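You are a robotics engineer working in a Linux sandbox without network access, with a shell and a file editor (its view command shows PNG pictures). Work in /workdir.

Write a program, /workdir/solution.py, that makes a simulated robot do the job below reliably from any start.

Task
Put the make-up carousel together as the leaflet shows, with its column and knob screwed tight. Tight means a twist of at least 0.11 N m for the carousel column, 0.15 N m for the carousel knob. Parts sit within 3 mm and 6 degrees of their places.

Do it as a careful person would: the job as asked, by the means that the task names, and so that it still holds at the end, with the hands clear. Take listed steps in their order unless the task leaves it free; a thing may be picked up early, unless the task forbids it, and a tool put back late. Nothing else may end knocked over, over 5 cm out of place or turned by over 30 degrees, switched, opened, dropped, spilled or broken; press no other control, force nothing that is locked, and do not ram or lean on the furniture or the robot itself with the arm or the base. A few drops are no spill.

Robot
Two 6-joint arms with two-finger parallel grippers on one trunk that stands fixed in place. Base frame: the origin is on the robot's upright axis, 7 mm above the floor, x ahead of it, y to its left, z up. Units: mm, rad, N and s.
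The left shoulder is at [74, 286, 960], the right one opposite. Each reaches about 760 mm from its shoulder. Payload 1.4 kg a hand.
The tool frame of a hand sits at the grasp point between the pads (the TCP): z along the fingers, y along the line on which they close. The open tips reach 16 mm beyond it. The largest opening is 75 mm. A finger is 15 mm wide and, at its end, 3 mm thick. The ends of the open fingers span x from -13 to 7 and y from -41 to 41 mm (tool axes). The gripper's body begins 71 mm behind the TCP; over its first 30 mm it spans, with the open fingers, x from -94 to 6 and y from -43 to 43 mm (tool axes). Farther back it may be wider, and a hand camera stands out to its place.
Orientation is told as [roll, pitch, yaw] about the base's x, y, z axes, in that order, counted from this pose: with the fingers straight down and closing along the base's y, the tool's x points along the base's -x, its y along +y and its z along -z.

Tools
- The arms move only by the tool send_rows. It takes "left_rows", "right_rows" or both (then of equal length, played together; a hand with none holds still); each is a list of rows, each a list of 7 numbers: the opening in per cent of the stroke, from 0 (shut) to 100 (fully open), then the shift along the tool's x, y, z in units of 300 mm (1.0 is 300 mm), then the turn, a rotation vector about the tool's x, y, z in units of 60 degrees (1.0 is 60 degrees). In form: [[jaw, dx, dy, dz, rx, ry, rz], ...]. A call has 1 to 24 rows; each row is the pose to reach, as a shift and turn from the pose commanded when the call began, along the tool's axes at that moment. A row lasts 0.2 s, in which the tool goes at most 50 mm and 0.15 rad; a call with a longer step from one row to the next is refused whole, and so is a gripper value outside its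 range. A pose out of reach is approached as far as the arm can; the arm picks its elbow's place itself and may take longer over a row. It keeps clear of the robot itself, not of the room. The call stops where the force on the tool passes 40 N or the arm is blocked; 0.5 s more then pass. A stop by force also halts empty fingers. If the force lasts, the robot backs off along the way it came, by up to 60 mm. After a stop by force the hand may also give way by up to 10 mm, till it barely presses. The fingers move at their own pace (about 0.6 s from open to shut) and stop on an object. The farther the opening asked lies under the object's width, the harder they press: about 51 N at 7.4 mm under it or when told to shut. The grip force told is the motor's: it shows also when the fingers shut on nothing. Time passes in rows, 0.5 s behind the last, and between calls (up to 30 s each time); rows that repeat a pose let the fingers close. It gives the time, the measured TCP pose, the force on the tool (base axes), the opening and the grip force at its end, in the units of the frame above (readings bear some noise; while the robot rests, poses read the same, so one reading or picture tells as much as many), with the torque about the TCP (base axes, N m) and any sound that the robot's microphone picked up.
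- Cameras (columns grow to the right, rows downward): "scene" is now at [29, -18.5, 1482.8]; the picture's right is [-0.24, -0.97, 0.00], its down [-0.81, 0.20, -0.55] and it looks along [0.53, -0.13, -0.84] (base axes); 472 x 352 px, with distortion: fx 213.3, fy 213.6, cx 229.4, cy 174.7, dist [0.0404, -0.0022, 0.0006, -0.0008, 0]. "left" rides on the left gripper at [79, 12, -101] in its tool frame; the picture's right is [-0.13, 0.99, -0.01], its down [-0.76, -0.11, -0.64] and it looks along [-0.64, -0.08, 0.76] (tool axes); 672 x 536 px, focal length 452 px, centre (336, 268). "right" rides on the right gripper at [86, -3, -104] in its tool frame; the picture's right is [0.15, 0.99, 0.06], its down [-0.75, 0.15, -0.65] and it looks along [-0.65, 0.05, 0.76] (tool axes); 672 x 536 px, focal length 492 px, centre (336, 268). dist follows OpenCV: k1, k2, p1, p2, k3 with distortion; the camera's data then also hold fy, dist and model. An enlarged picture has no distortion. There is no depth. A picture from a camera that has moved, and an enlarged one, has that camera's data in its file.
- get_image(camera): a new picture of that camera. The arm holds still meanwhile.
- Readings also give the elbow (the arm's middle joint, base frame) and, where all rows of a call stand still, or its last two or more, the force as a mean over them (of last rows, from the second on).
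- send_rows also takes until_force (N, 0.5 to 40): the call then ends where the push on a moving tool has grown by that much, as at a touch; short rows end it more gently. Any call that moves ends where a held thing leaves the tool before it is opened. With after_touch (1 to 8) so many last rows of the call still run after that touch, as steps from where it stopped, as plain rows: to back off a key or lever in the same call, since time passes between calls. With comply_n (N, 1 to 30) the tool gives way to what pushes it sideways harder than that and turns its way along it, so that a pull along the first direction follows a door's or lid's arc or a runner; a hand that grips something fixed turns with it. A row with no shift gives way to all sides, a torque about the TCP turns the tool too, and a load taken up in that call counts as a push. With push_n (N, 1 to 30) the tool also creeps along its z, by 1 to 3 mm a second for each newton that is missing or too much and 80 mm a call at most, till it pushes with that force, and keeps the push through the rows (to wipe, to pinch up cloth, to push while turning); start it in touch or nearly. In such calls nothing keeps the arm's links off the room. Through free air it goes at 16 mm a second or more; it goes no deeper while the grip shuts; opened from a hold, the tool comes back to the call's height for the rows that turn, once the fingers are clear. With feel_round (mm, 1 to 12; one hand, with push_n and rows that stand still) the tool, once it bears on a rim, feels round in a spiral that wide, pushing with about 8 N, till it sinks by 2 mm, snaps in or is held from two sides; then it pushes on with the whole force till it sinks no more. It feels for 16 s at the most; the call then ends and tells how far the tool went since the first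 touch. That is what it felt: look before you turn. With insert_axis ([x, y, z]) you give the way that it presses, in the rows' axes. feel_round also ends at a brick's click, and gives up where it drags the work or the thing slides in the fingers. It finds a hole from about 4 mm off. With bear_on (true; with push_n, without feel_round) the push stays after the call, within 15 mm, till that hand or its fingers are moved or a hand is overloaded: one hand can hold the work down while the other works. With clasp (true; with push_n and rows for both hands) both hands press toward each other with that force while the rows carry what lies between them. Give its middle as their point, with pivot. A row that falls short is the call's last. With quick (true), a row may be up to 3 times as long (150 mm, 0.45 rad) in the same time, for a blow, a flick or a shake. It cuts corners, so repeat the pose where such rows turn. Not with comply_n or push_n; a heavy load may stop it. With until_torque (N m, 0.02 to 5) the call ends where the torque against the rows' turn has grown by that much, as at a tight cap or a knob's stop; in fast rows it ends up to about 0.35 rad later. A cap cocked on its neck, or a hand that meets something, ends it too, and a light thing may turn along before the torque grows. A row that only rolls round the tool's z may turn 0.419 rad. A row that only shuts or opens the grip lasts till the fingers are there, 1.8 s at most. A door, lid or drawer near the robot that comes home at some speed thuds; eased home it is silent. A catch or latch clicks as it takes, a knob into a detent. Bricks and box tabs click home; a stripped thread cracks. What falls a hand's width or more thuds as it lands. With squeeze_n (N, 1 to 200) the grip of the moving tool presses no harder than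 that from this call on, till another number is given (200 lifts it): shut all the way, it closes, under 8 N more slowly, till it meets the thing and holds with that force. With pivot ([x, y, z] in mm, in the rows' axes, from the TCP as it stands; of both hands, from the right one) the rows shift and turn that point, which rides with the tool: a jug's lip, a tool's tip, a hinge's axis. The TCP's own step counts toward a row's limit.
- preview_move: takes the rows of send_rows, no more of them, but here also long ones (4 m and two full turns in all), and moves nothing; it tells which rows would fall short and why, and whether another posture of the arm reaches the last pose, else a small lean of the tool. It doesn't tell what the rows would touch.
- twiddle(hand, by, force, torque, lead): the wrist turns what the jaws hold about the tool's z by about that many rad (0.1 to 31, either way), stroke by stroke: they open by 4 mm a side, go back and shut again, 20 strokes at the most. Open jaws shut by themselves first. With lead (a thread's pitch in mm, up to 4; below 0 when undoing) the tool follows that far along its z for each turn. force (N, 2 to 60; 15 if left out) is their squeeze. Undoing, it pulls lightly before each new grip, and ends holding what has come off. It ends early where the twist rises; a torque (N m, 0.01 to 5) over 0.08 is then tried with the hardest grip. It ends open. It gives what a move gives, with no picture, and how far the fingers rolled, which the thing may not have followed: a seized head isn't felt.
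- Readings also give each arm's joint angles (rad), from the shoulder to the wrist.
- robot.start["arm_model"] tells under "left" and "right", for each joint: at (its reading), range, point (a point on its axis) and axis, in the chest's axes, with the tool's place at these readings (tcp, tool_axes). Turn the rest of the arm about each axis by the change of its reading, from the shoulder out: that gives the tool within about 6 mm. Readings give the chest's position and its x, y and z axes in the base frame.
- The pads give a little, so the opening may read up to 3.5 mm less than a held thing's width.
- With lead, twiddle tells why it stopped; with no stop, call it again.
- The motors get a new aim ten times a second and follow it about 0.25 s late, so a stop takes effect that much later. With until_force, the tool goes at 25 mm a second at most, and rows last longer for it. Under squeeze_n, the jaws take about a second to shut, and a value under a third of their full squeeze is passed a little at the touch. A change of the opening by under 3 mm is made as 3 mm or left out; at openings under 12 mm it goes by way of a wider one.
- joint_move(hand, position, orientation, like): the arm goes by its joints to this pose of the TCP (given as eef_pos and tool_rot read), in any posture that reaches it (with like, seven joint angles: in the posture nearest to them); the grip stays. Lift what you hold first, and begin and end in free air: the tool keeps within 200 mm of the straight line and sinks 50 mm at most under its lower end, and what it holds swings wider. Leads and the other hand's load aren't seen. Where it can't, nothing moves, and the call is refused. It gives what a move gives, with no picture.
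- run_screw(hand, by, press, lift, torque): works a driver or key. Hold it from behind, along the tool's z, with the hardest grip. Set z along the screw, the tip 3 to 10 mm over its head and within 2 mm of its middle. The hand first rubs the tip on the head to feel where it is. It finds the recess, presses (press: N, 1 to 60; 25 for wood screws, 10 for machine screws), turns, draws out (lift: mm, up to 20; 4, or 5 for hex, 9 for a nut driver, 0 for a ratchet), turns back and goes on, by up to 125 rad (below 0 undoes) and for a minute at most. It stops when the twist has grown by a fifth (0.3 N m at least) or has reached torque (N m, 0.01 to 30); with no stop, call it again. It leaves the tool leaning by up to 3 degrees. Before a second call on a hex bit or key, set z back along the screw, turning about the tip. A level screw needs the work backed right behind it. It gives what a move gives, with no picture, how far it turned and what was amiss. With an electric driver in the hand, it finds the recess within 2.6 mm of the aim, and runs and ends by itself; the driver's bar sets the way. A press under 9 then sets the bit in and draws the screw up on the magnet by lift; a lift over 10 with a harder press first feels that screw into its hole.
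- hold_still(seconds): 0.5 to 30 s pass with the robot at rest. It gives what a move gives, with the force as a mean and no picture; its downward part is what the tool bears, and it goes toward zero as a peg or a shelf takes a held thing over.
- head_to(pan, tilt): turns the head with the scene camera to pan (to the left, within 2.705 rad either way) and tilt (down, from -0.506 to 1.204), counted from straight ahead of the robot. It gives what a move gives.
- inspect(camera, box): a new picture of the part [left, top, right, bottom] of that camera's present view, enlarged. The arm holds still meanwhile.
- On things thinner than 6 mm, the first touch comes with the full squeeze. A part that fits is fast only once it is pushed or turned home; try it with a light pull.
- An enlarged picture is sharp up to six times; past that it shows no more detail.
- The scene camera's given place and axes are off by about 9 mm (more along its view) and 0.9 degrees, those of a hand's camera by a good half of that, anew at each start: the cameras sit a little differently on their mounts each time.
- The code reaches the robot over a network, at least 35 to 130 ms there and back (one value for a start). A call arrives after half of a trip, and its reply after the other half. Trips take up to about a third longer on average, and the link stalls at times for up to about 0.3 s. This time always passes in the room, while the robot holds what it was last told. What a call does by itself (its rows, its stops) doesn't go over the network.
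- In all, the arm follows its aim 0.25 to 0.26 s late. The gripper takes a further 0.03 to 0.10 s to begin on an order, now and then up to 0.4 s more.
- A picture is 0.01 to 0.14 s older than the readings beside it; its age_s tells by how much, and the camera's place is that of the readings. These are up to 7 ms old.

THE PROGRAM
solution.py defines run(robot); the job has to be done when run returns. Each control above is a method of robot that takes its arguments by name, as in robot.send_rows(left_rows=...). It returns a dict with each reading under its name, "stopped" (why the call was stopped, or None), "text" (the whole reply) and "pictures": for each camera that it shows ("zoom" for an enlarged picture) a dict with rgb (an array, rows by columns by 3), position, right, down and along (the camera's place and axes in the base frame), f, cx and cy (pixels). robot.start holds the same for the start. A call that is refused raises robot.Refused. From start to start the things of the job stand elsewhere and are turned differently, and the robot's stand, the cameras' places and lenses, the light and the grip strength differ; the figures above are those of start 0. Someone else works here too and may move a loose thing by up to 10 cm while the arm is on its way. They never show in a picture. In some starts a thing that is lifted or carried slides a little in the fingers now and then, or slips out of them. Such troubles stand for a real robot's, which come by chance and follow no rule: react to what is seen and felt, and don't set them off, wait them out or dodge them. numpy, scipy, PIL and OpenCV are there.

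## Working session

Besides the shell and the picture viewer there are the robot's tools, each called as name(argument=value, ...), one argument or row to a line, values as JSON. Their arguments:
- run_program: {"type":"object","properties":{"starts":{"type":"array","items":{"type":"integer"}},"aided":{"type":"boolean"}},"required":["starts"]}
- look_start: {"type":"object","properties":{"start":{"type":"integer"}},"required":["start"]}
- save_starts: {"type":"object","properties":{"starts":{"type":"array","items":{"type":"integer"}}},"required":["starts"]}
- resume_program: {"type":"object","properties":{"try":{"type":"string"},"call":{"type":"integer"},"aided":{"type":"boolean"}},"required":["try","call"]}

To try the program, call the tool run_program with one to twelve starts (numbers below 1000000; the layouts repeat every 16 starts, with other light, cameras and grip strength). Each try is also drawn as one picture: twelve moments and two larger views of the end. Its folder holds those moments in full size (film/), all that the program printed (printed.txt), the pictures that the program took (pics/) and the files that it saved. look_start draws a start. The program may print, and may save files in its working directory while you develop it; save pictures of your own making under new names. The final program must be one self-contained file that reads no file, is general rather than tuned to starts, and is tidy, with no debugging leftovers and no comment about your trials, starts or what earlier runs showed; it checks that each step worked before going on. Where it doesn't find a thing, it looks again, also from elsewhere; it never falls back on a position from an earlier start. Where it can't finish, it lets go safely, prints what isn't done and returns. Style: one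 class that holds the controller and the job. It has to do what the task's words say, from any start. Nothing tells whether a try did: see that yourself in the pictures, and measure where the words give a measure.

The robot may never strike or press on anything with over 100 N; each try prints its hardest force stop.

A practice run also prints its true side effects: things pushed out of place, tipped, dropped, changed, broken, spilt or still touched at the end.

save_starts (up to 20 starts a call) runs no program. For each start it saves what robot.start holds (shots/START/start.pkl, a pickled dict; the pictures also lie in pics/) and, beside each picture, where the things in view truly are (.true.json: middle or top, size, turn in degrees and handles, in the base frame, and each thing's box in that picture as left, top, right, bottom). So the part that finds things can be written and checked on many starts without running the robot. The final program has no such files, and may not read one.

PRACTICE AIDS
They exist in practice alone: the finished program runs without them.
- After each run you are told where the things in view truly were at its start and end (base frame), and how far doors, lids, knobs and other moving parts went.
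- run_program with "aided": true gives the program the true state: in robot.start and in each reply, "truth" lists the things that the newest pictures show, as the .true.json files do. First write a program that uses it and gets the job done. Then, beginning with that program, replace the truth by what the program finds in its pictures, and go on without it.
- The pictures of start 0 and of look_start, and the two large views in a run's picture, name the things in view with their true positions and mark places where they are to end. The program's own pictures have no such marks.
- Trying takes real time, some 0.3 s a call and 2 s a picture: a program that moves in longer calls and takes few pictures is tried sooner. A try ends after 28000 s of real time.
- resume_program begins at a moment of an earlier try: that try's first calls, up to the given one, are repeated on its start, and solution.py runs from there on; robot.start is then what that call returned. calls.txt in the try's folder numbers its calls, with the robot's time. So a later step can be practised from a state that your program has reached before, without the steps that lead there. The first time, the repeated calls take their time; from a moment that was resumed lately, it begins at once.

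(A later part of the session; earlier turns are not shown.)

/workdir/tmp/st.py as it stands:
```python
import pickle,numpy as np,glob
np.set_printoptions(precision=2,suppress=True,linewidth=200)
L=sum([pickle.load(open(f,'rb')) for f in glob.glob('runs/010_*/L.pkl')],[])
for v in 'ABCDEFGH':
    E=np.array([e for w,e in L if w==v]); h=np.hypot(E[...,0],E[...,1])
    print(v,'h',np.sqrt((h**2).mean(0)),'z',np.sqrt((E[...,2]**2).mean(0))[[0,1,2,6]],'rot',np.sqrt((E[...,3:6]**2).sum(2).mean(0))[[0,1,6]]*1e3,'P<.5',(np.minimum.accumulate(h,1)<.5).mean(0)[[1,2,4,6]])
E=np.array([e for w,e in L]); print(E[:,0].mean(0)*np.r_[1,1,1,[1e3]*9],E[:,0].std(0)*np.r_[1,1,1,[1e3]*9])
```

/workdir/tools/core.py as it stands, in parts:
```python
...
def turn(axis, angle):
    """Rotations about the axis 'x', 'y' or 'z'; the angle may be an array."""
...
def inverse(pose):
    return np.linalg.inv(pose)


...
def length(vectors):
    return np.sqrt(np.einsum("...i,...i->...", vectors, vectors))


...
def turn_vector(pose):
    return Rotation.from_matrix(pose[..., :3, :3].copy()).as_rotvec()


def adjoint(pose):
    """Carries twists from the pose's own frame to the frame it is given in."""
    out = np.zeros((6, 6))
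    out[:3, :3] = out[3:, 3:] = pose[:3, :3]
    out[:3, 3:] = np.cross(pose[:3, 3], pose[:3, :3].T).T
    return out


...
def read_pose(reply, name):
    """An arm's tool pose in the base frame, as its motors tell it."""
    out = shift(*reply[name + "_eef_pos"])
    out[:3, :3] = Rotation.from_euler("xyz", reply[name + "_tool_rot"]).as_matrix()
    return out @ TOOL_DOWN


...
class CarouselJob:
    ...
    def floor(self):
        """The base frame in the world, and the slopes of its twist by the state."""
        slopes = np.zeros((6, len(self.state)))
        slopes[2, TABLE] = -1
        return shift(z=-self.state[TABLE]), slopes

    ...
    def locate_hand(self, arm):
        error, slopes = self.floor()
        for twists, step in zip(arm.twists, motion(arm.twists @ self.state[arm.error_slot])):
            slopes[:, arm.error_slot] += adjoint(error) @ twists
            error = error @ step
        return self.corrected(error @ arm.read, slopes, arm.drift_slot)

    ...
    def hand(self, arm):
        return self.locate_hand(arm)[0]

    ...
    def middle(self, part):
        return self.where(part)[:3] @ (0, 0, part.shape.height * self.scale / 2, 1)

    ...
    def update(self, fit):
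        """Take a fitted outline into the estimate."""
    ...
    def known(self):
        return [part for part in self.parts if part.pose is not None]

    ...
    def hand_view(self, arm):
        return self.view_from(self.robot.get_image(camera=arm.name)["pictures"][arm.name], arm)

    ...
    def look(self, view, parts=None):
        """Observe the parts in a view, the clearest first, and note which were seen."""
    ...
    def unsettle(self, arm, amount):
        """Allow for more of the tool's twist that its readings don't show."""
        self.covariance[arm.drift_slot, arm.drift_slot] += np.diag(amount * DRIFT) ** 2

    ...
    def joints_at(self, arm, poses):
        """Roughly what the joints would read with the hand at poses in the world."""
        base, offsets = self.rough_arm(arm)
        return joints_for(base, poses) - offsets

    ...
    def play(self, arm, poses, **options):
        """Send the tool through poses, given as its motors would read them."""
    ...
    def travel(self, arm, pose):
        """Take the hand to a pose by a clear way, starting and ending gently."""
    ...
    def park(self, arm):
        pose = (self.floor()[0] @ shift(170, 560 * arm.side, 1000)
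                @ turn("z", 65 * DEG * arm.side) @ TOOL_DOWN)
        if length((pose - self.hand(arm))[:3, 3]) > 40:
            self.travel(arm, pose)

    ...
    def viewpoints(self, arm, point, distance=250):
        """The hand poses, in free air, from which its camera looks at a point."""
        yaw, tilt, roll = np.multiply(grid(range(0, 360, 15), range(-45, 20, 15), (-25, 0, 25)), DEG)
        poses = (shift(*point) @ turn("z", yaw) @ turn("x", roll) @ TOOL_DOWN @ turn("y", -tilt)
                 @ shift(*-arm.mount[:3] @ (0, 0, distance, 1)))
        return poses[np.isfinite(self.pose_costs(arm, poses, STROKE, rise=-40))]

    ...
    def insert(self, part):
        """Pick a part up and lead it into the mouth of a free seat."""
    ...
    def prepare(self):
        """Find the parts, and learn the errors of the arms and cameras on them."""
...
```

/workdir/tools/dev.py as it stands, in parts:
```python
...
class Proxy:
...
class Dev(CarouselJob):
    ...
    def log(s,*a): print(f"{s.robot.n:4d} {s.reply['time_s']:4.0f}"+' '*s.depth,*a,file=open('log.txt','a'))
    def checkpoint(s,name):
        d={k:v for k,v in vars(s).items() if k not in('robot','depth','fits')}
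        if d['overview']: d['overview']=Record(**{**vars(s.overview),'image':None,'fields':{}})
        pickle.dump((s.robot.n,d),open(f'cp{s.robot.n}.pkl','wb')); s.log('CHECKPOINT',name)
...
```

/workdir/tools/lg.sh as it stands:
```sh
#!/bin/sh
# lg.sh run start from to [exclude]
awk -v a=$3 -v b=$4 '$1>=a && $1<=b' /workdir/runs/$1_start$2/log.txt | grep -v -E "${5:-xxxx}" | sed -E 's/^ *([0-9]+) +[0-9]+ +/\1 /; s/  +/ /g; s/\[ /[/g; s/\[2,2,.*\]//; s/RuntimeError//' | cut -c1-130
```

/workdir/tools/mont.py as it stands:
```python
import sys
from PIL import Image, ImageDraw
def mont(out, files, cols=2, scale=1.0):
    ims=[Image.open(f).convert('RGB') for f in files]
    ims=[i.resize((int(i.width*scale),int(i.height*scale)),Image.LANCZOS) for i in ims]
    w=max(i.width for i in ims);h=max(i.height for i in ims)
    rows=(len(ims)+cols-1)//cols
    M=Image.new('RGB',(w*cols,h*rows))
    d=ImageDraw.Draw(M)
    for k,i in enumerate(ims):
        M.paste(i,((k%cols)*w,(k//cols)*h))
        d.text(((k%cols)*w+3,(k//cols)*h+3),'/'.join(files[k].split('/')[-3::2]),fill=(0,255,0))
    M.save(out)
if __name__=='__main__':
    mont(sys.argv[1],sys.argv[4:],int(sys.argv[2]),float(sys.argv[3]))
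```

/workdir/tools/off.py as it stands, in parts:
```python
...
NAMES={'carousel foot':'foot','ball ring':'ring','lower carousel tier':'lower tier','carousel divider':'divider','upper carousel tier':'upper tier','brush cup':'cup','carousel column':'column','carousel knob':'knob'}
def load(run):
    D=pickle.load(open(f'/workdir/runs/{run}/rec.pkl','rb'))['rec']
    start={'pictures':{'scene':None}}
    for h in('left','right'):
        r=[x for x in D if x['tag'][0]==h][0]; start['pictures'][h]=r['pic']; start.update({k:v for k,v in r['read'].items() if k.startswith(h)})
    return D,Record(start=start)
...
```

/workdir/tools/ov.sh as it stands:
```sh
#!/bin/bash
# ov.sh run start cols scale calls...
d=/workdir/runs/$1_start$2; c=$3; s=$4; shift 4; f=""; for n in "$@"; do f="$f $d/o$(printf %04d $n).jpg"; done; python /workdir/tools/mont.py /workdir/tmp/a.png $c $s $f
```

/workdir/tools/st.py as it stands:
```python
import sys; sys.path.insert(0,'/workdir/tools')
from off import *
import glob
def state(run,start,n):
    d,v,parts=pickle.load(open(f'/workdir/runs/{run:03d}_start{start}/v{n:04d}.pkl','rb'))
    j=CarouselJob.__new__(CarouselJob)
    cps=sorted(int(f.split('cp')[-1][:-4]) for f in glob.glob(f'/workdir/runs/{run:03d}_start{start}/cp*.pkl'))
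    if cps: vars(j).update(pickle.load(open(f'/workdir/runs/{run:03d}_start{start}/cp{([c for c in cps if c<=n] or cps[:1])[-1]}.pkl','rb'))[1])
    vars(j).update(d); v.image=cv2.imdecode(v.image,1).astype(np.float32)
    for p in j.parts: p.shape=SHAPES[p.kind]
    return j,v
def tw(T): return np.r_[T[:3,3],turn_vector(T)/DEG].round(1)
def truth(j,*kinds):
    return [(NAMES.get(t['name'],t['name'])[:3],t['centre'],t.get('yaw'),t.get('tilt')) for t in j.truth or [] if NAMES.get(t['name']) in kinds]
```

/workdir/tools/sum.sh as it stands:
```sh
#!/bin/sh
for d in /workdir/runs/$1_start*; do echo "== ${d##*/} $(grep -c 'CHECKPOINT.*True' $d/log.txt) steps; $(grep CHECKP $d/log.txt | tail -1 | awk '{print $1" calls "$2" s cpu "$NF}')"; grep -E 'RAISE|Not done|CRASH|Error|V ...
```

View /workdir/tmp/a.png

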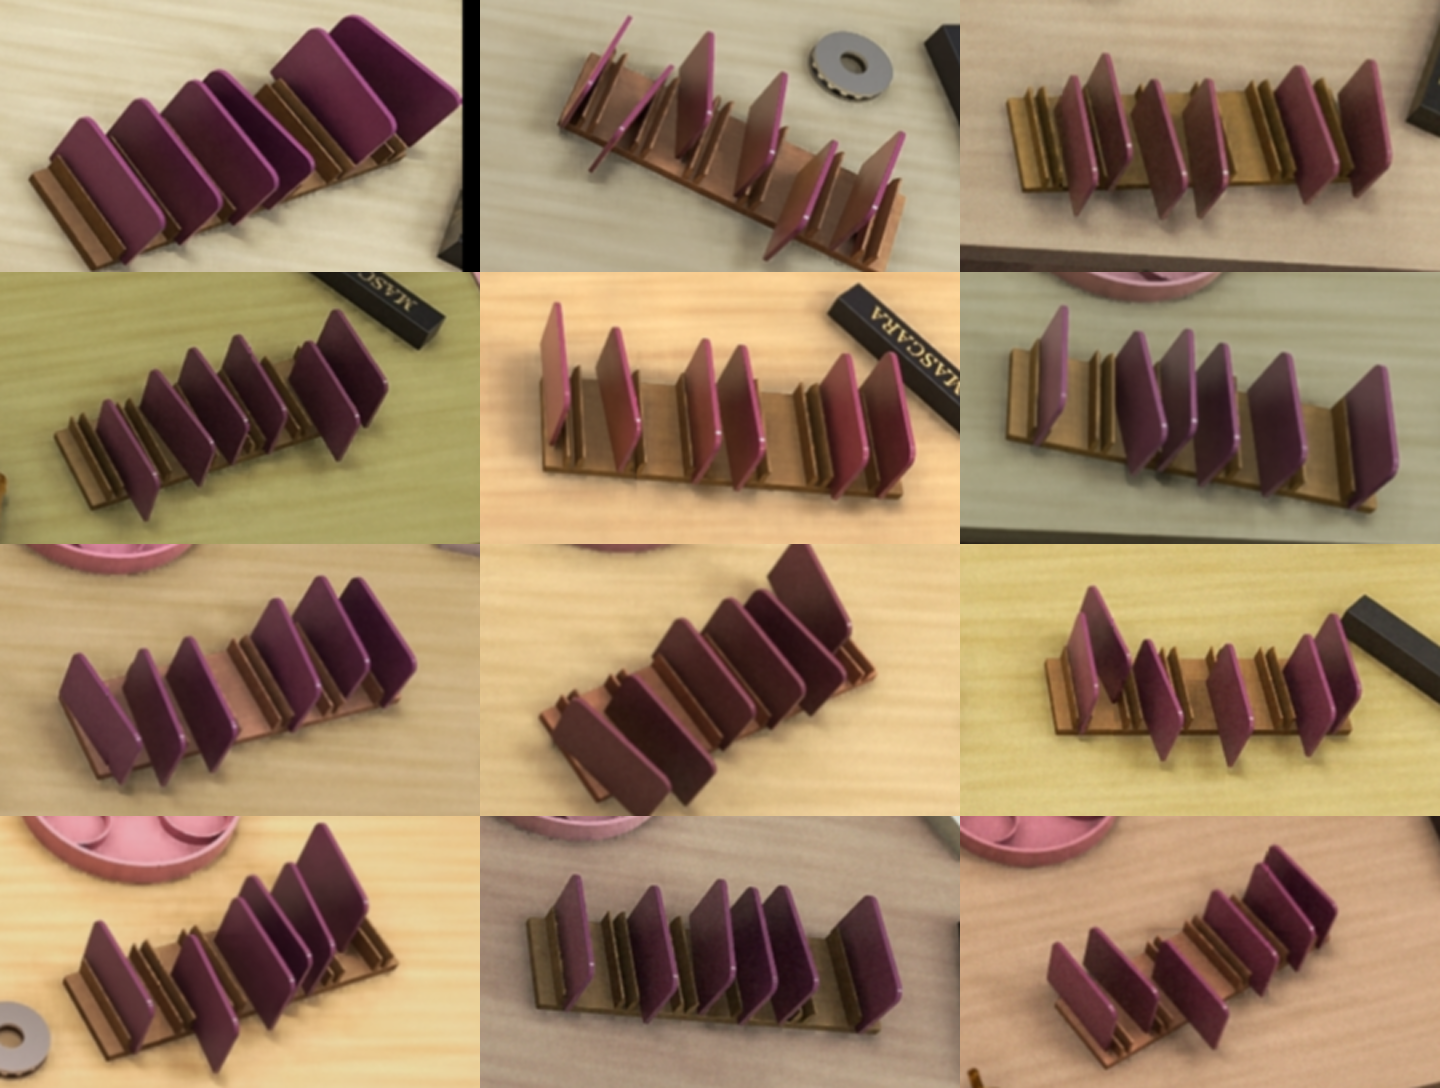

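```bash
cd /workdir && cat > tmp/g1.py <<'E'
import sys; sys.path.insert(0,'tools')
from st import *
run,start=int(sys.argv[1]),int(sys.argv[2])
ns=sorted(int(f[-8:-4]) for f in glob.glob(f'runs/{run:03d}_start{start}/v0*.pkl'))
T={}
for i,n in enumerate(ns):
    j,v=state(run,start,n)
    for t in j.truth or []:
        k=NAMES.get(t['name'])
        if k in('foot','lower tier','upper tier','knob','column'): T[k]=np.array(t['centre'])
    if i%(len(ns)//14)==0 or str(n) in sys.argv[3:]:
        s=f'{n} tab {j.state[0]:.1f} sc {j.state[1]:.3f} head {j.state[2:5].round()} {(j.state[5:8]*1000).round()}'
        for p in j.known():
            if p.kind in T and p.kind!='foot': s+=f' {p.kind[:3]}{(j.middle(p)+[0,0,j.state[0]]-T[p.kind]).round().astype(int)}'
        s+=' chi '+str([int((j.state[a.error_slot]**2).sum()) for a in j.arms])
        print(' '.join(s.split()))
E
python tmp/g1.py 17 10; tools/sum.sh 017 | sed -n '/start10/,/start11/p' | head -30
```

```text
9 tab 738.0 sc 1.000 head [0. 0. 0.] [0. 0. 0.] chi [0, 0]
48 tab 740.5 sc 0.965 head [-3. 1. -4.] [ 4. 7. -3.] low[ 6 -2 4] col[ 6 -2 3] upp[ 7 -2 3] kno[ 6 -2 4] chi [13, 28]
102 tab 741.4 sc 0.964 head [-5. 1. -4.] [ 4. 6. -4.] low[5 0 5] col[6 0 3] upp[6 1 4] kno[7 0 5] chi [15, 38]
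161 tab 741.5 sc 0.965 head [-5. 1. -5.] [ 4. 6. -5.] low[6 0 5] col[7 0 4] upp[ 9 -1 4] kno[8 1 5] chi [15, 40]
208 tab 741.1 sc 0.964 head [-5. 1. -5.] [ 4. 7. -6.] low[6 0 5] col[6 0 4] upp[8 1 4] kno[7 1 4] chi [15, 39]
259 tab 740.9 sc 0.964 head [-5. 1. -5.] [ 4. 7. -6.] low[6 0 5] col[ 7 -1 4] upp[8 0 4] kno[7 1 4] chi [15, 41]
310 tab 740.6 sc 0.965 head [-5. 2. -5.] [ 4. 7. -6.] low[5 0 5] col[ 7 -1 3] upp[8 0 4] kno[8 1 4] chi [15, 41]
357 tab 740.4 sc 0.965 head [-4. 3. -5.] [ 5. 7. -7.] low[5 0 4] col[6 0 3] upp[7 1 3] kno[5 1 4] chi [15, 45]
410 tab 740.2 sc 0.965 head [-4. 3. -5.] [ 5. 7. -7.] low[6 0 4] col[ 6 -1 3] upp[7 1 3] kno[5 0 3] chi [15, 55]
469 tab 740.3 sc 0.965 head [-4. 3. -5.] [ 5. 6. -7.] low[6 0 4] col[8 0 4] upp[10 -2 3] kno[5 1 4] chi [15, 58]
575 tab 739.6 sc 0.965 head [-2. 2. -4.] [ 4. 3. -12.] low[7 0 3] col[7 0 3] upp[13 0 2] kno[7 2 3] chi [17, 65]
652 tab 739.4 sc 0.965 head [-2. 2. -4.] [ 4. 4. -11.] low[ 6 -1 3] col[ 7 -1 3] upp[16 -3 2] kno[15 -1 -1] chi [17, 71]
760 tab 739.4 sc 0.964 head [-1. 2. -3.] [ 4. 4. -11.] low[ 7 -2 3] col[ 7 -1 3] upp[ 7 -1 2] kno[5 1 2] chi [21, 74]
839 tab 739.5 sc 0.964 head [-1. 2. -4.] [ 3. 4. -10.] low[ 18 -22 3] col[ 18 -22 3] upp[ 19 -20 2] kno[ -6 -53 19] chi [23, 73]
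928 tab 739.4 sc 0.964 head [-1. 2. -3.] [ 3. 4. -10.] low[26 12 3] col[26 12 3] upp[27 13 2] kno[ 31 -29 18] chi [23, 73]
== 017_start10 15 steps; 1027 calls 1314 s cpu 74
2  317 432 ("the divider doesn't sit right")
4  578 794 ('the upper tier has moved')
816 1068 ('the left arm was stopped: stopped in row 16 (left hand): the force on the tool passed its limit at
829 1086 ('the left arm was stopped: stopped in row 2 (left hand): the arm was blocked; the commanded pose is
872 1134 ("the knob isn't where it should be")
3  931 1202 ('the fingers missed the knob')
1027 1314 PRINT Not done: tightening the knob, fitting the cup, fitting the cup, fitting the cup
== 017_start11 15 steps; 1178 calls 1639 s cpu 70
```

```bash
cd /workdir && tools/lg.sh 017 10 555 660 'settled|sweep' | head -50
```

```text
555 jaw 27.9 33.9
565 jaw 27.6 33.5
575 look r 1.0 low68 div53 div57 div61 div51 div57 col65 cup55(0.7,3d) cup56
575 check_seat column right
575 offset sits [-0.3 -0.1 1.1 -0. 0.1 -0. ]
575 CHECKPOINT screw ('column',) True cpu 41
575 lay_on upper tier
575 take upper tier #2
575 pick upper tier view #2
576 reach_for right upper tier [-70. -7.7 19.9] 17.37
578 look r 1.4 upp76(15.7,1d) kno50(23.0,1d)
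578 RAISE ('the upper tier has moved')
578 PRINT Trouble: the upper tier has moved.
578 recover
578 survey
586 look H low71 div65 div50 div68 div63 div69 div58 col64 upp!26 kno59(23.7,1d) cup72 cup54
586 lay_on upper tier
586 take upper tier #2
586 pick upper tier view #2
587 reach_for right upper tier [-69.6 10.7 19.9] 17.37
589 look r 0.9 upp65(18.4,1d)
589 RAISE ('the upper tier has moved')
589 PRINT Trouble: the upper tier has moved.
589 recover
589 survey
597 look H low72 div64 div53 div69 div64 div69 div60 col63 upp!28 kno68 cup73 cup55
597 lay_on upper tier
597 take upper tier #2
597 pick upper tier view #2
598 reach_for right upper tier [-69.6 10.7 19.9] 17.37
600 look r 0.9 upp66(17.9,1d)
600 RAISE ('the upper tier has moved')
600 PRINT Trouble: the upper tier has moved.
600 recover
600 survey
608 look H low72 div65 div52 div66 div65 div69 div60 col62 upp68(17.6,1d) kno68 cup72 cup55
608 lay_on upper tier
608 take upper tier #2
608 pick upper tier view #2
609 reach_for right upper tier [-69.6 10.7 19.9] 17.37
611 look r 0.4 upp70(16.7,1d)
611 RAISE ('the upper tier has moved')
611 PRINT Trouble: the upper tier has moved.
611 recover
611 survey
619 look H low72 div64 div52 div68 div63 div69 div58 col60 upp68(15.7,1d) kno67 cup73 cup56
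619 lay_on upper tier
619 take upper tier #2
619 tow upper tier
620 reach_for right upper tier [-21.3 -37.1 19. ] 0
```

```bash
cd /workdir && cat > tmp/g2.py <<'E'
import sys; sys.path.insert(0,'tools')
from st import *
for n in (578,589,611):
    j,v=state(17,10,n); a=v.arm
    print(n,a.joints,j.reply['right_joint angles'],tw(a.read),j.reply['right_eef_pos'],j.reply['right_force'],'lag',(a.aim-a.read)[:3,3])
    b=j.middle(j.upper); j.look(v); print(b,j.middle(j.upper),truth(j,'upper tier','knob'))
    print((j.state[a.error_slot][:36].reshape(6,6)).round(1).tolist(),j.state[a.error_slot][36:].round(1))
print(truth(state(17,10,575)[0],'upper tier','knob'),truth(state(17,10,586)[0],'upper tier','knob'))
E
python tmp/g2.py | cut -c1-420; tools/ov.sh 017 10 2 0.6 578 589
```

```text
578 [ 0.13  1.38  0.14  0.72 -0.42 -0.34] [0.133, 1.382, 0.0, 0.38, 0.476, 1.154, -0.344] [ 734.6 -155.4  845.5  -42.   118.5   20.1] [734.6, -155.7, 845.4] [-6.7, -0.8, 1.6] lag [-0.63 -2.25 -2.41]
[ 791.13 -203.41    9.75] [ 804.46 -212.04    9.83] [('upp', [778.0, -203.0, 747.0], -141.0, 0), ('kno', [711.0, 41.0, 750.0], -35.0, 90)]
[[3.0, 0.1, -0.8, 0.3, 0.0, 1.2], [2.0, -0.2, -0.3, -0.2, 0.6, 0.0], [-1.0, -1.5, 0.2, -3.4, -0.4, 0.0], [1.7, 0.6, 0.8, 0.8, 2.4, 1.0], [0.3, -0.0, -1.1, 0.1, 0.8, 0.3], [-0.4, -0.8, 0.7, 0.1, 0.0, 1.0]] [ 2.7 -0.7 -0.2 -1.  -1.1 -1.  -1.8 -2.2 -1.2  0.  -0.6  0.1]
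589 [ 0.19  1.36  0.21  0.61 -0.18 -0.11] [0.187, 1.363, 0.0, 0.445, 0.37, 1.389, -0.108] [ 744.4 -144.5  843.4  -24.2  122.4   14. ] [744.3, -144.3, 843.4] [-8.6, -1.6, 1.2] lag [0.86 1.9  0.61]
[ 787.55 -199.96    9.65] [ 802.03 -211.19   10.3 ] [('upp', [778.0, -203.0, 747.0], -141.0, 0), ('kno', [711.0, 41.0, 750.0], -35.0, 90)]
[[3.1, 0.1, -0.7, 0.3, 0.0, 1.2], [2.1, -0.2, -0.4, -0.3, 0.5, 0.0], [-1.0, -1.6, 0.3, -3.5, -0.3, 0.0], [1.7, 0.6, 0.8, 0.9, 2.4, 1.0], [0.3, -0.0, -1.1, 0.1, 0.8, 0.3], [-0.4, -0.8, 0.7, 0.2, 0.0, 1.0]] [ 2.6 -0.8 -0.2 -1.  -1.1 -0.9 -1.8 -2.3 -1.3  0.1 -0.7  0.1]
611 [ 0.19  1.36  0.22  0.59 -0.18 -0.11] [0.187, 1.363, 0.0, 0.447, 0.354, 1.388, -0.113] [ 745.6 -144.   842.3  -24.5  121.9   14. ] [746.4, -144.2, 844.6] [9.1, 2.0, -1.8] lag [0.06 0.88 1.15]
[ 787.7  -200.13    9.16] [ 801.2  -210.78    8.1 ] [('upp', [778.0, -203.0, 747.0], -141.0, 0), ('kno', [711.0, 41.0, 750.0], -35.0, 90)]
[[3.1, 0.1, -0.7, 0.3, 0.0, 1.2], [2.1, -0.3, -0.3, -0.1, 0.5, 0.0], [-1.0, -1.5, 0.2, -3.4, -0.4, 0.0], [1.7, 0.6, 0.9, 0.9, 2.4, 1.0], [0.3, 0.0, -1.0, 0.1, 0.8, 0.3], [-0.4, -0.8, 0.7, 0.2, 0.0, 1.0]] [ 2.6 -0.8 -0.2 -1.  -1.1 -0.9 -1.9 -2.3 -1.3 -0.  -0.8  0. ]
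[('upp', [778.0, -203.0, 747.0], -141.0, 0), ('kno', [711.0, 41.0, 750.0], -35.0, 90)] [('upp', [778.0, -203.0, 747.0], -141.0, 0), ('kno', [711.0, 41.0, 750.0], -35.0, 90)]
```

View /workdir/tmp/a.png

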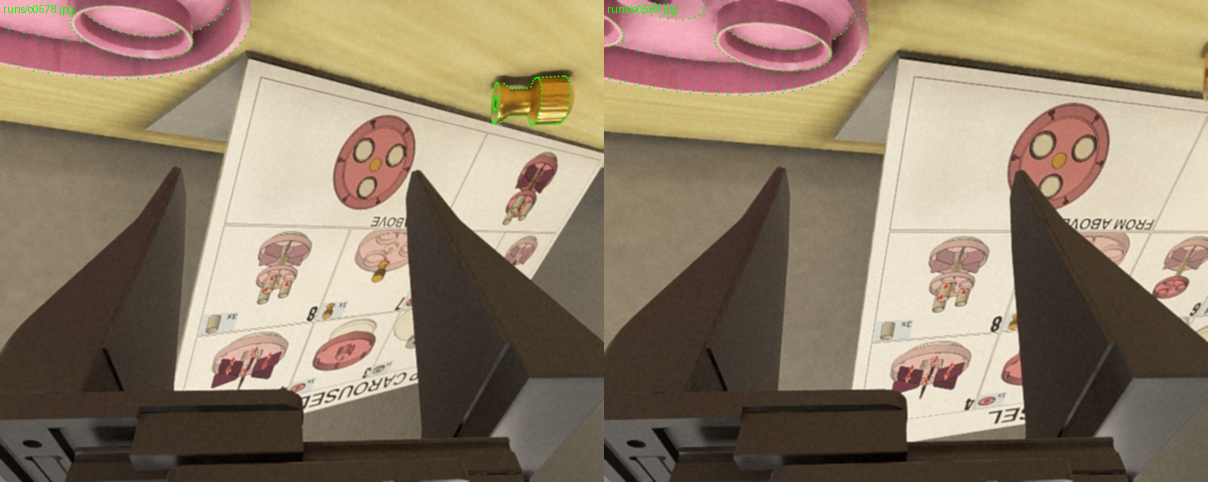

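```bash
cd /workdir && cat > tmp/g2.py <<'E'
import sys; sys.path.insert(0,'tools')
from st import *
for n in (578,):
    j,v=state(17,10,n); a=v.arm
    H=j.hand(a); print('err now',tw(inverse(j.floor()[0]@a.read)@H))
    h,sl=j.locate_hand(a); print('sd',np.sqrt(np.diag(adjoint(inverse(h))@sl@j.covariance@(adjoint(inverse(h))@sl).T))*[1,1,1,57,57,57])
    for p in (j.upper,j.knob): print(np.sqrt(np.diag(j.covariance)[p.slot]),j.middle(p))
    j.unsettle(a,15)
    for p in (j.upper,j.knob,j.upper,j.knob):
        f=j.fit(v,p); print(f.score); j.update(f); print(tw(inverse(H)@j.hand(a)),j.middle(p))
for n in (48,469,575,586):
    j,v=state(17,10,n); print(n,j.middle(j.upper),j.middle(j.knob))
E
python tmp/g2.py | cut -c1-420; grep -E "look.*(upp|kno)" runs/017_start10/log.txt | sed -E 's/(div|cup|low|foo|rin|col)[^ ]* ?//g; s/  */ /g' | head -40 | tr '\n' ';'
```

```text
err now [10.7 -0.6 16.4 -1.9  5.6  0. ]
sd [1.16 1.45 1.2  0.17 0.14 0.2 ]
[1.74 1.86 0.37 0.   0.   0.01] [ 791.13 -203.41    9.75]
[0.19 1.26 1.42 0.   0.   0.03] [717.66  43.17  13.14]
0.7816339746050839
[ 4.6 15.3 -4.4 -0.7 -0.1 -0.4] [ 791.48 -203.7     9.73]
0.5563998661085933
[ 4.8 17.7 -5.4 -1.4  0.  -0.8] [717.71  43.15  13.11]
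0.7986372063696945
[ 4.8 17.8 -5.4 -1.4  0.  -0.7] [ 789.86 -201.45    9.82]
0.5741059799751446
[ 4.6 18.2 -4.9 -1.3  0.  -0.8] [717.73  43.17  13.11]
48 [ 784.61 -204.75    9.65] [716.8   39.18  13.23]
469 [ 788.05 -205.14    9.75] [715.8   41.9   13.18]
575 [ 791.16 -203.17    9.75] [717.65  43.41  13.14]
586 [ 804.32 -211.96    9.82] [737.15  31.01  13.18]
 11 15 look l 3.7 kno65(3.0,0d) ; 34 76 look r 3.3 upp69(1.3,0d) kno68; 46 88 look H upp74(3.2,0d) kno66(3.3,0d) ; 48 94 look r 4.8 kno56(2.7,0d); 50 96 look r 2.0 kno60(1.8,0d) ; 56 102 look r 4.0 kno54 ; 58 104 look r 4.9 kno62 ; 66 113 look r 2.0 kno60 ; 130 197 look r 5.4 upp72(3.3,0d) kno51; 137 202 look r 1.9 kno60; 145 210 look r 1.7 kno61; 147 213 look r 2.4 kno63; 151 215 look r 0.8 kno65; 161 226 look r 0.6 upp61 kno65; 198 264 look r 0.3 upp64; 202 270 look r 0.8 upp70; 225 308 look r 0.3 upp68; 229 312 look r 0.6 upp68; 257 341 look r 1.4 kno71; 323 432 look H upp72 kno67(1.5,0d) ; 335 448 look r 0.2 kno60; 341 452 look r 1.0 kno60; 354 479 look r 0.7 upp59 kno52; 362 498 look r 2.5 kno66; 370 503 look H upp73 kno66 ; 383 519 look r 1.1 kno63; 385 522 look r 2.7 kno64 ; 388 524 look r 1.6 kno62 ; 405 540 look r 0.9 kno70; 407 543 look r 0.3 upp75; 419 554 look r 1.1 kno60; 423 557 look r 0.6 kno62; 444 582 look r 0.1 kno64; 467 607 look r 2.4 upp70(4.5,0d); 505 661 look l 1.6 kno71; 508 663 look l 0.3 kno60; 578 794 look r 1.4 upp76(15.7,1d) kno50(23.0,1d); 586 800 look H upp!26 kno59(23.7,1d) ; 589 808 look r 0.9 upp65(18.4,1d); 597 814 look H upp!28 kno68 ;
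```

```bash
cd /workdir && tools/lg.sh 017 10 620 760 'sweep|offset' | head -60 | cut -c1-110; ls runs/017_start10/pics | head -5; ls runs/017_start10/pics | wc -l; sed -n '574,580p' runs/017_start10/calls.txt
```

```text
620 reach_for right upper tier [-21.3 -37.1 19. ] 0
622 look r 1.2 upp72(9.7,0d)
624 settled 1 [0.7 1.2 -0.2] 0.4d lag [1. -2. -4.] room 0.17
625 look r 1.2 upp61(3.2,0d)
629 settled 3 [-0. -0.7 0.9] 0.3d lag [-6. -4. -9.] room 0.15
631 jaw 0.0 42.0
634 jaw 0.0 42.2
635 survey
643 look H low73 div64 div52 div69 div63 div70 div60 col60 upp71(25.3,0d) kno67 cup72 cup55
643 pick upper tier view #2
644 reach_for right upper tier [-65.9 -24.3 21.2] 17.37
646 look r 1.0 upp73(5.6,0d) kno53(8.1,9d)
647 settled 0 [0.9 -0.2 -0.8] 0.5d lag [0. 2. -2.] room 0.39
648 look r 1.0 upp67(1.3,0d) kno50(4.1,1d)
649 settled 0 [0. 0.7 1.7] 0.5d lag [1. 2. -4.] room 0.43
650 jaw 2.7 36.3
652 look r 1.5 upp*59(1.7,1d) kno48(4.8,2d) cup46
652 bring_over upper tier #2 53.16
654 look r 0.0 upp*61
655 look H upp*70 low67
656 settled 0 [-0.6 -0.2 0.7] 0.2d lag [3. 4. 7.] room 0.60
657 look r 0.0 upp*60
658 look H upp*70 low70
660 settled 1 [-0.3 -0.3 -1. ] 0.8d lag [2. 4. 3.] room 0.66
662 let_go upper tier [434.4 -48.1 140.2]  lower tier
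667 look r 0.1 upp67(2.2,1d) cup62 cup69(3.5,3d)
667 check_seat upper tier right 0
667 CHECKPOINT lay_on ('upper tier',) True cpu 49
667 lay_on knob
667 take knob #1
667 tow knob
669 reach_for left knob [-6.9 0.2 40.1] 36
671 look l 1.0 low56 div62 div67 div51 div49 div56 div56 col75 upp56 kno49(4.3,3d) cup68 cup70 cup66(3.4,9d)
683 settled 10 [12.4 -3.3 13.6] 0.7d lag [421. -241. 109.] room -0.10
684 look l 0.4 kno65(8.1,8d)
695 settled 10 [-5.1 -0.5 -1.5] 0.6d lag [435. -247. 109.] room 0.37
697 jaw 0.0 0.1
701 survey
708 look H low69 div63 div63 div64 upp73 kno!21 cup73 cup75 cup74(1.3,1d)
708 tow knob
708 reach_for left knob [-6.7 2.1 40. ] 36
711 look l 0.0 upp!34
712 look H kno71
725 settled 10 [-572.2 160.8 199.9] 32.1d lag [505. -2372. -1237.] room 0.25
726 look l 1.4 div!52 div!48 div51 col66 upp!30 cup72
727 look H kno71
740 settled 10 [-575. 155.3 229.5] 31.8d lag [420. -4626. -2345.] room 0.25
742 jaw 0.6 0.1
751 survey
758 look H low70 div64 div65 div64 upp74 kno!15 cup73 cup75 cup75
758 tow knob
758 reach_for left knob [-6.7 2. 40. ] 36
760 look l 1.1 kno74
000_left.json
000_left.png
000_right.json
000_right.png
000_scene.json
616
574 788.9 s send_rows
575 789.0 s get_image
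576 790.1 s send_rows
577 794.1 s send_rows
578 794.1 s get_image
579 795.1 s send_rows
580 800.3 s send_rows
```

```bash
cd /workdir && cat > tmp/g3.py <<'E'
import sys; sys.path.insert(0,'tools')
from st import *
import json
for s in (0,1,6,9,10,11):
    ages={}
    for f in glob.glob(f'runs/017_start{s}/pics/*.json'):
        d=json.load(open(f))
        if 'age_s' in d: ages.setdefault(f.split('_')[-1][:-5],[]).append(d['age_s'])
    D=[]
    for f in sorted(glob.glob(f'runs/017_start{s}/v0*.pkl'))[:150]:
        d,v,_=pickle.load(open(f,'rb'))
        if v.arm:
            r=inverse(read_pose(d['reply'],v.arm.name))@v.arm.read; D.append((length(r[:3,3]),length(turn_vector(r))/DEG))
    D=np.array(D); print(s,{k:(min(a),max(a)) for k,a in ages.items()},np.percentile(D,[50,75,90,100],axis=0).T.ravel(),[int((d['state'][a.error_slot]**2).sum()) for a in d['arms']])
E
python tmp/g3.py | cut -c1-250
```

```text
0 {'right': (0.018, 0.051), 'zoom': (0.022, 0.055), 'left': (0.025, 0.054), 'scene': (0.04, 0.04)} [0.43 0.6  0.99 1.9  0.09 0.11 0.19 0.33] [21, 22]
1 {'zoom': (0.021, 0.054), 'right': (0.021, 0.053), 'left': (0.021, 0.053), 'scene': (0.024, 0.024)} [0.46 0.64 0.81 2.89 0.07 0.1  0.13 0.23] [19, 61]
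6 {'zoom': (0.018, 0.05), 'left': (0.014, 0.047), 'right': (0.018, 0.048), 'scene': (0.041, 0.041)} [0.52 0.72 0.97 1.74 0.15 0.2  0.25 0.38] [17, 16]
9 {'right': (0.018, 0.052), 'zoom': (0.019, 0.052), 'left': (0.019, 0.048), 'scene': (0.037, 0.037)} [0.41 0.59 0.73 1.11 0.11 0.14 0.18 0.29] [20, 17]
10 {'zoom': (0.084, 0.117), 'right': (0.089, 0.122), 'left': (0.086, 0.117), 'scene': (0.09, 0.09)} [0.36 0.46 0.62 2.45 0.11 0.14 0.16 0.34] [18, 70]
11 {'zoom': (0.024, 0.055), 'left': (0.023, 0.054), 'right': (0.02, 0.053), 'scene': (0.033, 0.033)} [0.37 0.52 0.7  1.1  0.08 0.11 0.13 0.23] [65, 29]
```

```bash
cd /workdir && cat > tmp/g4.py <<'E'
import sys; sys.path.insert(0,'tools')
from st import *
for s in (1,10,11):
    for f in sorted(glob.glob(f'runs/017_start{s}/v0*.pkl')):
        d,v,_=pickle.load(open(f,'rb')); n=int(f[-8:-4])
        if v.arm and v.arm.joints[2]<0.62 and n<700:
            j,v=state(17,s,n); a=v.arm; H=j.hand(a); chi=int((j.state[a.error_slot]**2).sum())
            j.unsettle(a,15); t=''
            for it in range(2):
              for p in j.known():
                if p.arm or p.kind=='divider': continue
                f=j.fit(v,p)
                if f and f.score>.5 and len(f.edges)>40: j.update(f); t+=p.kind[:3]*it+' '*it
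            if t:
                R=turn('z',-a.joints[0])[:3,:3]; h=j.hand(a)
                print(s,n,a.name[0],a.joints,(R@(h-H)[:3,3]).round(),(R@turn_vector(h@inverse(H))/DEG).round(1),t,chi)
E
python tmp/g4.py | sed 's/  */ /g' | cut -c1-150 | head -50
```

```text
1 13 l [-1.04 1.09 0.58 1.2 -0.72 1.99] [ 3. 0. -2.] [-0.1 0.5 0. ] foo rin col kno cup cup cup 4
1 18 l [-0.25 1.23 0.23 1.69 0.81 -1.51] [ 5. 0. -1.] [ 0.2 -0. -0.1] foo low col cup cup cup 7
1 67 r [ 0.74 1.04 0.52 1.49 0.18 -1.68] [1. 0. 0.] [0. 0.1 0.3] cup cup cup 18
1 74 r [ 0.75 1.04 0.56 1.46 0.18 -1.69] [-0. 0. -1.] [-0.2 -0.2 -0.6] cup cup 17
1 86 l [-0.49 1.02 0.58 1.08 0.28 0.51] [-0. 0. -0.] [0.2 0.1 0.1] foo rin low col upp cup cup 13
1 93 l [-0.5 1.03 0.6 1.06 0.29 0.52] [-0. -1. -0.] [0.1 0. 0.1] rin low col upp cup 13
1 105 r [ 0.07 1.08 0.51 0.98 -0.19 -0.46] [-7. 1. -4.] [ 0.2 0.4 -0.2] foo low 21
1 107 r [ 0.07 1.17 0.49 0.93 -0.2 -0.47] [-2. -0. -0.] [ 0.1 0. -0.2] foo low 26
1 111 r [ 0.07 1.2 0.4 1.07 -0.2 -0.48] [-4. 1. -4.] [-0.1 0.6 -0.1] low 27
1 133 r [0.45 1.08 0.52 1.47 0.02 0.9 ] [-2. 0. -0.] [-0.1 -0.2 -0.1] foo low 30
1 136 r [0.45 1.09 0.55 1.43 0.01 0.9 ] [-0. -1. 0.] [ 0. -0. 0.] foo low 32
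1 148 r [0.45 1.1 0.54 1.44 0.01 0.91] [-1. -1. -0.] [-0.1 -0. -0. ] foo rin low 32
1 150 r [ 0.56 1.23 0.6 0.2 0.01 -0.59] [2. 0. 4.] [ 0.1 -0.9 0. ] low 33
1 153 r [ 0.54 1.34 0.53 0.18 -0.02 -0.61] [-2. 2. -1.] [-0.1 0.2 0. ] low 30
1 171 l [-0.3 1.18 0.51 0.69 0.21 0.5 ] [-0. -2. 0.] [ 0.1 -0.1 -0. ] low upp 13
1 175 l [-0.29 1.26 0.52 0.61 0.22 0.52] [ 0. 0. -1.] [-0. -0. 0.] low upp 14
1 193 r [ 0.47 1.22 0.53 0.35 -0.03 -0.35] [-1. 0. -0.] [ 0.2 -0.1 -0.2] low 30
1 199 r [ 0.46 1.31 0.5 0.3 -0.04 -0.37] [-1. 3. -1.] [0.2 0.1 0. ] low 31
1 217 l [-0.3 1.2 0.49 0.7 0.21 0.5 ] [-0. 0. -1.] [-0.1 0.1 0.1] low upp 15
1 220 l [-0.29 1.27 0.5 0.63 0.22 0.52] [ 0. -1. 0.] [ 0.1 -0.1 -0. ] low upp 15
1 237 r [ 0.47 1.24 0.51 0.37 -0.02 -0.36] [-1. 1. 1.] [ 0.2 -0.2 -0.2] low 31
1 265 l [-0.3 1.17 0.56 0.62 0.22 0.49] [ 0. -1. -0.] [ 0.1 -0. 0.1] low upp 15
1 268 l [-0.29 1.24 0.57 0.54 0.23 0.51] [ 0. -0. 1.] [ 0. -0.1 0. ] low upp 16
1 309 l [-0.3 1.17 0.56 0.62 0.22 0.49] [ 0. -0. 0.] [-0. -0.1 0.1] low upp 16
1 313 l [-0.29 1.25 0.56 0.54 0.23 0.51] [-0. -0. -1.] [0. 0.1 0.4] low upp 16
1 331 r [ 0.46 1.25 0.47 0.39 -0.02 -0.35] [-2. 1. -1.] [ 0.1 -0.1 -0.1] low 34
1 335 r [ 0.45 1.34 0.43 0.34 -0.05 -0.38] [-2. 2. -1.] [ 0.2 0.3 -0.1] low 36
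1 353 l [-0.31 1.17 0.53 0.67 0.08 0.11] [-0. 0. -0.] [-0.1 0.1 0. ] low 16
1 355 l [-0.31 1.23 0.57 0.58 0.09 0.11] [0. 1. 1.] [ 0.1 -0.1 0.1] low 16
1 377 l [-0.24 1.17 0.55 0.63 0.24 0.26] [ 0. -0. 0.] [-0. 0. 0.] low 17
1 382 l [-0.25 1.24 0.57 0.55 0.25 0.27] [-0. 1. -0.] [ 0. 0.1 -1.2] low 17
1 401 r [ 0.48 1.27 0.44 0.4 -0.02 -0.35] [-2. 2. 0.] [ 0.2 -0.1 -0.1] low 37
1 406 r [ 0.47 1.36 0.41 0.34 -0.04 -0.38] [-2. 2. -2.] [ 0.2 0.5 -0.1] low 39
1 424 l [-0.29 1.17 0.54 0.68 0.21 0.5 ] [ 0. -0. 0.] [ 0. -0. 0.] low upp 16
1 428 l [-0.28 1.27 0.5 0.62 0.22 0.52] [-0. -0. -0.] [ 0. -0. 0.] low upp 16
1 446 r [ 0.49 1.24 0.46 0.49 -0.01 -0.35] [-1. 1. -0.] [ 0.1 -0.1 -0.1] low 40
1 449 r [ 0.47 1.3 0.48 0.39 -0.04 -0.38] [-0. 1. 0.] [ 0. -0.1 -0. ] low 41
1 466 l [-0.28 1.18 0.55 0.58 0.23 0.5 ] [ 1. 0. -1.] [-0. -0.3 -0. ] low upp 17
1 469 l [-0.27 1.26 0.56 0.5 0.24 0.51] [ 0. -0. -0.] [ 0. 0.1 -0. ] low upp 17
1 492 r [ 0.47 1.25 0.47 0.39 -0.02 -0.36] [-1. 1. -0.] [ 0.1 -0.1 -0.2] low 42
1 495 r [ 0.46 1.34 0.44 0.32 -0.04 -0.37] [-1. 1. -0.] [ 0.2 0.3 -0.1] low 44
1 512 l [-0.29 1.15 0.59 0.6 0.22 0.49] [ 0. 0. -0.] [0. 0.1 0.1] low upp 17
1 517 l [-0.28 1.24 0.57 0.55 0.23 0.51] [-1. -0. -1.] [-0. 0.1 0. ] low upp 17
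1 535 r [ 0.48 1.22 0.48 0.47 -0.01 -0.35] [-1. 1. -0.] [ 0.1 -0.1 -0.1] low 46
1 538 r [ 0.47 1.31 0.45 0.43 -0.03 -0.37] [-1. 1. -0.] [ 0. -0. -0.1] low 47
1 554 l [-0.29 1.19 0.53 0.59 0.23 0.5 ] [ 1. 1. -1.] [-0.1 0. -1.4] low 17
1 557 l [-0.29 1.27 0.54 0.51 0.22 0.49] [ 0. -1. 1.] [-0. 0.1 -0.1] low upp 17
1 575 r [ 0.46 1.23 0.51 0.37 -0.02 -0.36] [-0. -0. -1.] [-0. -0.1 -0.1] low 49
1 601 l [-0.3 1.17 0.57 0.62 0.22 0.49] [-0. 0. 1.] [ 0. -0.1 0. ] low upp 18
1 608 l [-0.29 1.24 0.57 0.54 0.23 0.51] [ 0. -1. -1.] [0. 0.1 0. ] low upp 17
```

```bash
cd /workdir && sed -i 's/for s in (1,10,11):/for s in (10,11):/' tmp/g4.py && python tmp/g4.py | sed 's/  */ /g; s/ cup//g' | cut -c1-120 | head -44; cat > tmp/g5.py <<'E'
import sys; sys.path.insert(0,'tools')
from st import *
for s in (0,1,6,9,10,11):
    cp=sorted(int(f.split('cp')[-1][:-4]) for f in glob.glob(f'runs/017_start{s}/cp*.pkl'))[1]
    d=pickle.load(open(f'runs/017_start{s}/cp{cp}.pkl','rb'))[1]
    for a in d['arms']:
        e=d['state'][a.error_slot]; print(s,a.name[0],'off',(e[:36].reshape(6,6)*JOINT_ERRORS*1000)[:,0].round(),'base',(e[36:41]*[11,4,4,3,16]).round(),int(e@e))
E
python tmp/g5.py | sed 's/  */ /g'
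```

```text
10 22 l [ 0.44 1.04 0.61 1.66 0.74 -1.29] [ 0. -0. -1.] [ 0. -0. -0.2] low 10
10 31 r [ 1.21 1.16 0.45 1.61 0.75 -1.31] [-3. 1. -5.] [-0.7 -0.1 -0. ] foo rin low 11
10 56 r [ 0.55 1.1 0.6 0.96 -0.21 -0.34] [-2. -0. -4.] [-0.1 0.5 -0. ] low kno 34
10 68 r [ 0.81 1.09 0.52 1.42 -0.03 1.1 ] [-3. 9. 2.] [ 0.2 -0. 0.4] foo rin low 35
10 73 r [ 0.8 1.14 0.58 1.33 -0.03 1.1 ] [1. 0. 1.] [-0.2 0. 0.2] foo rin 36
10 78 r [ 0.8 1.14 0.48 1.45 -0.02 1.09] [-2. 3. 0.] [0.3 0.1 0.4] foo low 36
10 578 r [ 0.13 1.38 0.14 0.72 -0.42 -0.34] [-15. 12. -0.] [0.2 0.2 1.5] upp kno 64
10 589 r [ 0.19 1.36 0.21 0.61 -0.18 -0.11] [-14. 13. -1.] [ 0.4 -0.2 1. ] upp 69
10 600 r [ 0.19 1.36 0.21 0.6 -0.18 -0.11] [-14. 13. 3.] [ 0.4 -0.3 1. ] upp 69
10 611 r [ 0.19 1.36 0.22 0.59 -0.18 -0.11] [-12. 12. 1.] [ 0.2 -0.5 0.9] upp 69
10 622 r [0.18 1.23 0.47 0.52 0.3 0.3 ] [-6. 8. -2.] [-0. -0. 0.4] upp 70
10 625 r [0.17 1.35 0.38 0.48 0.3 0.31] [-2. 3. -1.] [-0. -0. -0.1] upp 71
10 648 r [ 0.09 1.18 0.58 0.77 -0.51 -0.68] [-1. -0. -0.] [ 0.1 -0.3 -0.1] upp kno 71
10 652 r [ 0.09 1.18 0.5 0.9 -0.52 -0.67] [-2. 4. -1.] [-0.7 0. 0.9] 71
10 684 l [-0.38 1.49 0.08 0.63 0. 0.06] [ 7. -1. 0.] [1. 0.5 6.2] kno 17
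11 16 l [-0.85 1.08 0.59 1.61 -0.82 1.83] [ 1. 2. -2.] [0. 0.2 0.2] foo low 9
11 29 r [ 1.07 1.07 0.56 1.32 0.7 -1.82] [ 1. 3. -2.] [ 0.6 0.1 -0. ] foo low kno 13
11 38 r [-0.21 1.31 0.16 1.57 -0.7 1.09] [ 7. -12. -4.] [-0.2 0.4 -0.7] col upp 22
11 85 r [ 0.4 1.14 0.48 0.85 -0.12 -0.04] [1. 1. 2.] [-0.1 -0.3 0.1] foo col 24
11 89 r [ 0.4 1.18 0.55 0.74 -0.12 -0.04] [-0. -0. -1.] [-0. -0. -0.1] foo col 21
11 94 r [ 0.4 1.21 0.52 0.89 -0.12 -0.04] [-1. -9. 2.] [-0.7 0.9 1.2] low 22
11 115 r [ 0.52 1.06 0.54 1.45 -0.18 -0.71] [-1. 1. 1.] [-0.2 -0.2 -0.3] foo 24
11 119 r [ 0.52 1.07 0.59 1.39 -0.18 -0.71] [ 3. 7. -1.] [-0.4 0.1 -0.1] 24
11 133 r [ 0.53 1.05 0.61 1.38 -0.17 -0.71] [-0. 1. -0.] [-0.2 0.1 -0.4] foo rin low 25
11 139 l [-0.17 1.12 0.6 0.96 -0.38 -0.8 ] [-1. -3. -0.] [-0.1 -0. -0.3] low 21
11 164 l [-0.59 1.12 0.36 1.36 0.51 1.19] [-12. -6. -2.] [ 0.2 0.5 -0.4] low upp 34
11 301 r [ 0.52 0.99 0.57 1.47 -0.55 -1.21] [ 0. -1. 1.] [ 0.1 0. -0. ] low 25
11 316 r [ 0.52 1. 0.57 1.46 -0.54 -1.22] [-0. -1. 0.] [ 0.1 -0.1 0.1] low 25
11 354 r [ 0.36 0.96 0.62 1.57 -0.38 -1.42] [ 0. -15. 3.] [0.4 0.5 0.4] 27
11 356 r [ 0.31 1.3 0.37 0.56 -0.09 -0.24] [1. 1. 1.] [ 0.2 -0.1 0.1] col 27
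11 359 r [ 0.3 1.35 0.42 0.45 -0.08 -0.24] [-0. -1. -1.] [ 0.1 -0.1 -0. ] col 26
11 376 r [ 0.33 1.15 0.56 0.73 -0.17 -0.46] [ 1. -0. -0.] [0.5 0.6 0.2] col 27
11 382 r [ 0.32 1.24 0.52 0.67 -0.18 -0.48] [-2. -4. -1.] [1. 1. 0.] 27
11 388 r [ 0.3 1.22 0.49 0.75 -0.19 -0.49] [ 0. -7. -2.] [0.6 0.1 1.1] 28
11 433 r [ 0.46 1.09 0.23 1.77 -0.39 -1.27] [-0. -0. -0.] [-0.1 -0.1 0.3] low 28
11 439 r [ 0.48 1.02 0.3 1.77 -0.39 -1.27] [ 0. 0. -1.] [ 0.1 -0.1 0.1] low col 28
11 494 r [ 0.46 1.1 0.22 1.77 -0.39 -1.26] [-0. -0. -0.] [-0.1 -0.2 -0. ] low 28
11 496 r [ 0.47 1.04 0.26 1.78 -0.39 -1.26] [-1. 0. -1.] [-0. -0.3 -0.1] low 28
11 529 r [ 0.46 1.12 0.19 1.79 -0.39 -1.26] [-0. -0. 0.] [-0. -0.2 0. ] low 29
11 531 r [ 0.47 1.03 0.29 1.76 -0.39 -1.26] [-0. -0. -1.] [-0.1 -0.1 -0.2] low 29
11 571 r [ 0.46 1.1 0.23 1.76 -0.39 -1.26] [-1. -0. 0.] [-0. -0.2 -0.2] low 29
11 573 r [ 0.47 1.03 0.28 1.77 -0.4 -1.27] [-1. 1. -0.] [-0.3 -0.2 -0.2] low col 29
11 625 r [ 0.48 1. 0.22 1.77 -0.35 -1.02] [-2. -1. 0.] [ 0.1 -0. -0.2] low col 29
11 627 r [ 0.04 1.09 0.56 1.23 -0.5 -0.96] [-0. 0. 0.] [ 0. -0.1 0. ] col upp 29
0 l off [ 3. 8. 4. -22. 6. -6.] base [ 1. 4. -1. 0. -22.] 13
0 r off [ 11. 4. 6. -60. 25. 49.] base [ -6. 1. -1. 1. -20.] 18
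1 l off [ 3. -1. 5. 1. -24. -51.] base [ -9. 5. 1. 1. -16.] 13
1 r off [ 7. 3. 1. 73. -24. 74.] base [ 11. 0. -1. -0. -22.] 29
6 l off [ 7. 5. 2. 29. 18. 41.] base [ -5. -1. -0. 3. -16.] 17
6 r off [ 6. 4. -0. -11. 18. 15.] base [-15. 1. 0. -1. -14.] 8
9 l off [ 8. 6. 1. 28. 37. 86.] base [ 4. -0. -1. 1. -20.] 18
9 r off [ -2. 6. -2. 29. -21. 5.] base [ 4. -2. 0. -4. -20.] 13
10 l off [ 2. 9. 1. 7. 16. -17.] base [ 10. 2. 2. -0. -21.] 14
10 r off [ 8. 0. -5. 89. 9. -22.] base [ 26. -0. -3. -8. -15.] 35
11 l off [ 5. 3. 1. 99. -11. -2.] base [ 17. 3. -2. -3. -17.] 19
11 r off [ 14. 2. -1. -32. 49. -51.] base [-9. 11. 5. 0. -5.] 23
```

```bash
cd /workdir && cat > solution.py <<'E'
import sys; sys.path.insert(0,'/workdir/tools')
from dev import *
def run(robot):
    s=Dev(Proxy(robot)); core.print=lambda *a: s.log('PRINT',*a)
    core.JOINT_LOW[:3]=(-1.35,-.6,.75); core.JOINT_HIGH[0]=1.35
    s.log(robot.start['arm_model']['left'])
    s.prepare(); s.checkpoint('p')
    core.JOINT_LOW[2]=0.03
    arm=max(s.arms,key=lambda a:abs(s.state[a.error_slot][36]))
    pts=[s.middle(p)+d for p in (s.lower,s.upper,s.foot) for d in ([0,0,0],[60,0,0])]
    P=np.vstack([s.viewpoints(arm,p,d) for p in pts for d in (250,330)]); J=s.joints_at(arm,P)
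    k=J[:,2]<1.1; P,J=P[k],J[k]*(2,1,4,1,1,.3)
    nov=9-length(J-J.mean(0)); ch=[]
    for i in range(44):
        c=nov.argmax(); nov=np.minimum(nov,length(J-J[c])); ch.append(c)
    cur=ch[0]
    while ch:
        cur=min(ch,key=lambda c:length((J[c]-J[cur])/(2,1,4,1,1,.3))); ch.remove(cur)
        try: s.travel(arm,P[cur])
        except RuntimeError as e: s.log(e); continue
        if 'out of reach' in s.reply['text']: arm.aim=arm.read; s.log(s.reply['text'])
        s.play(arm,[arm.aim])
        v=s.hand_view(arm); s.unsettle(arm,12); s.look(v)
    r=s.robot.preview_move(**{arm.name+'_rows':[[100,0,0,-.1,0,0,0],[100,-2,0,0,0,0,0],[100,0,0,-.1,0,0,0]]}); s.log(r)
    r=s.robot.preview_move(**{arm.name+'_rows':[[100,0,0,-.01,0,0,0]]}); s.log(r)
    s.park(arm); s.log(s.reply['text'])
    r=s.robot.joint_move(hand=arm.name,position=s.reply[arm.name+'_eef_pos'],orientation=s.reply[arm.name+'_tool_rot'],like=s.reply[arm.name+'_joint angles']); s.log(r['text'])
    s.robot.head_to(pan=2,tilt=0)
E
```

```text
(no output)
```

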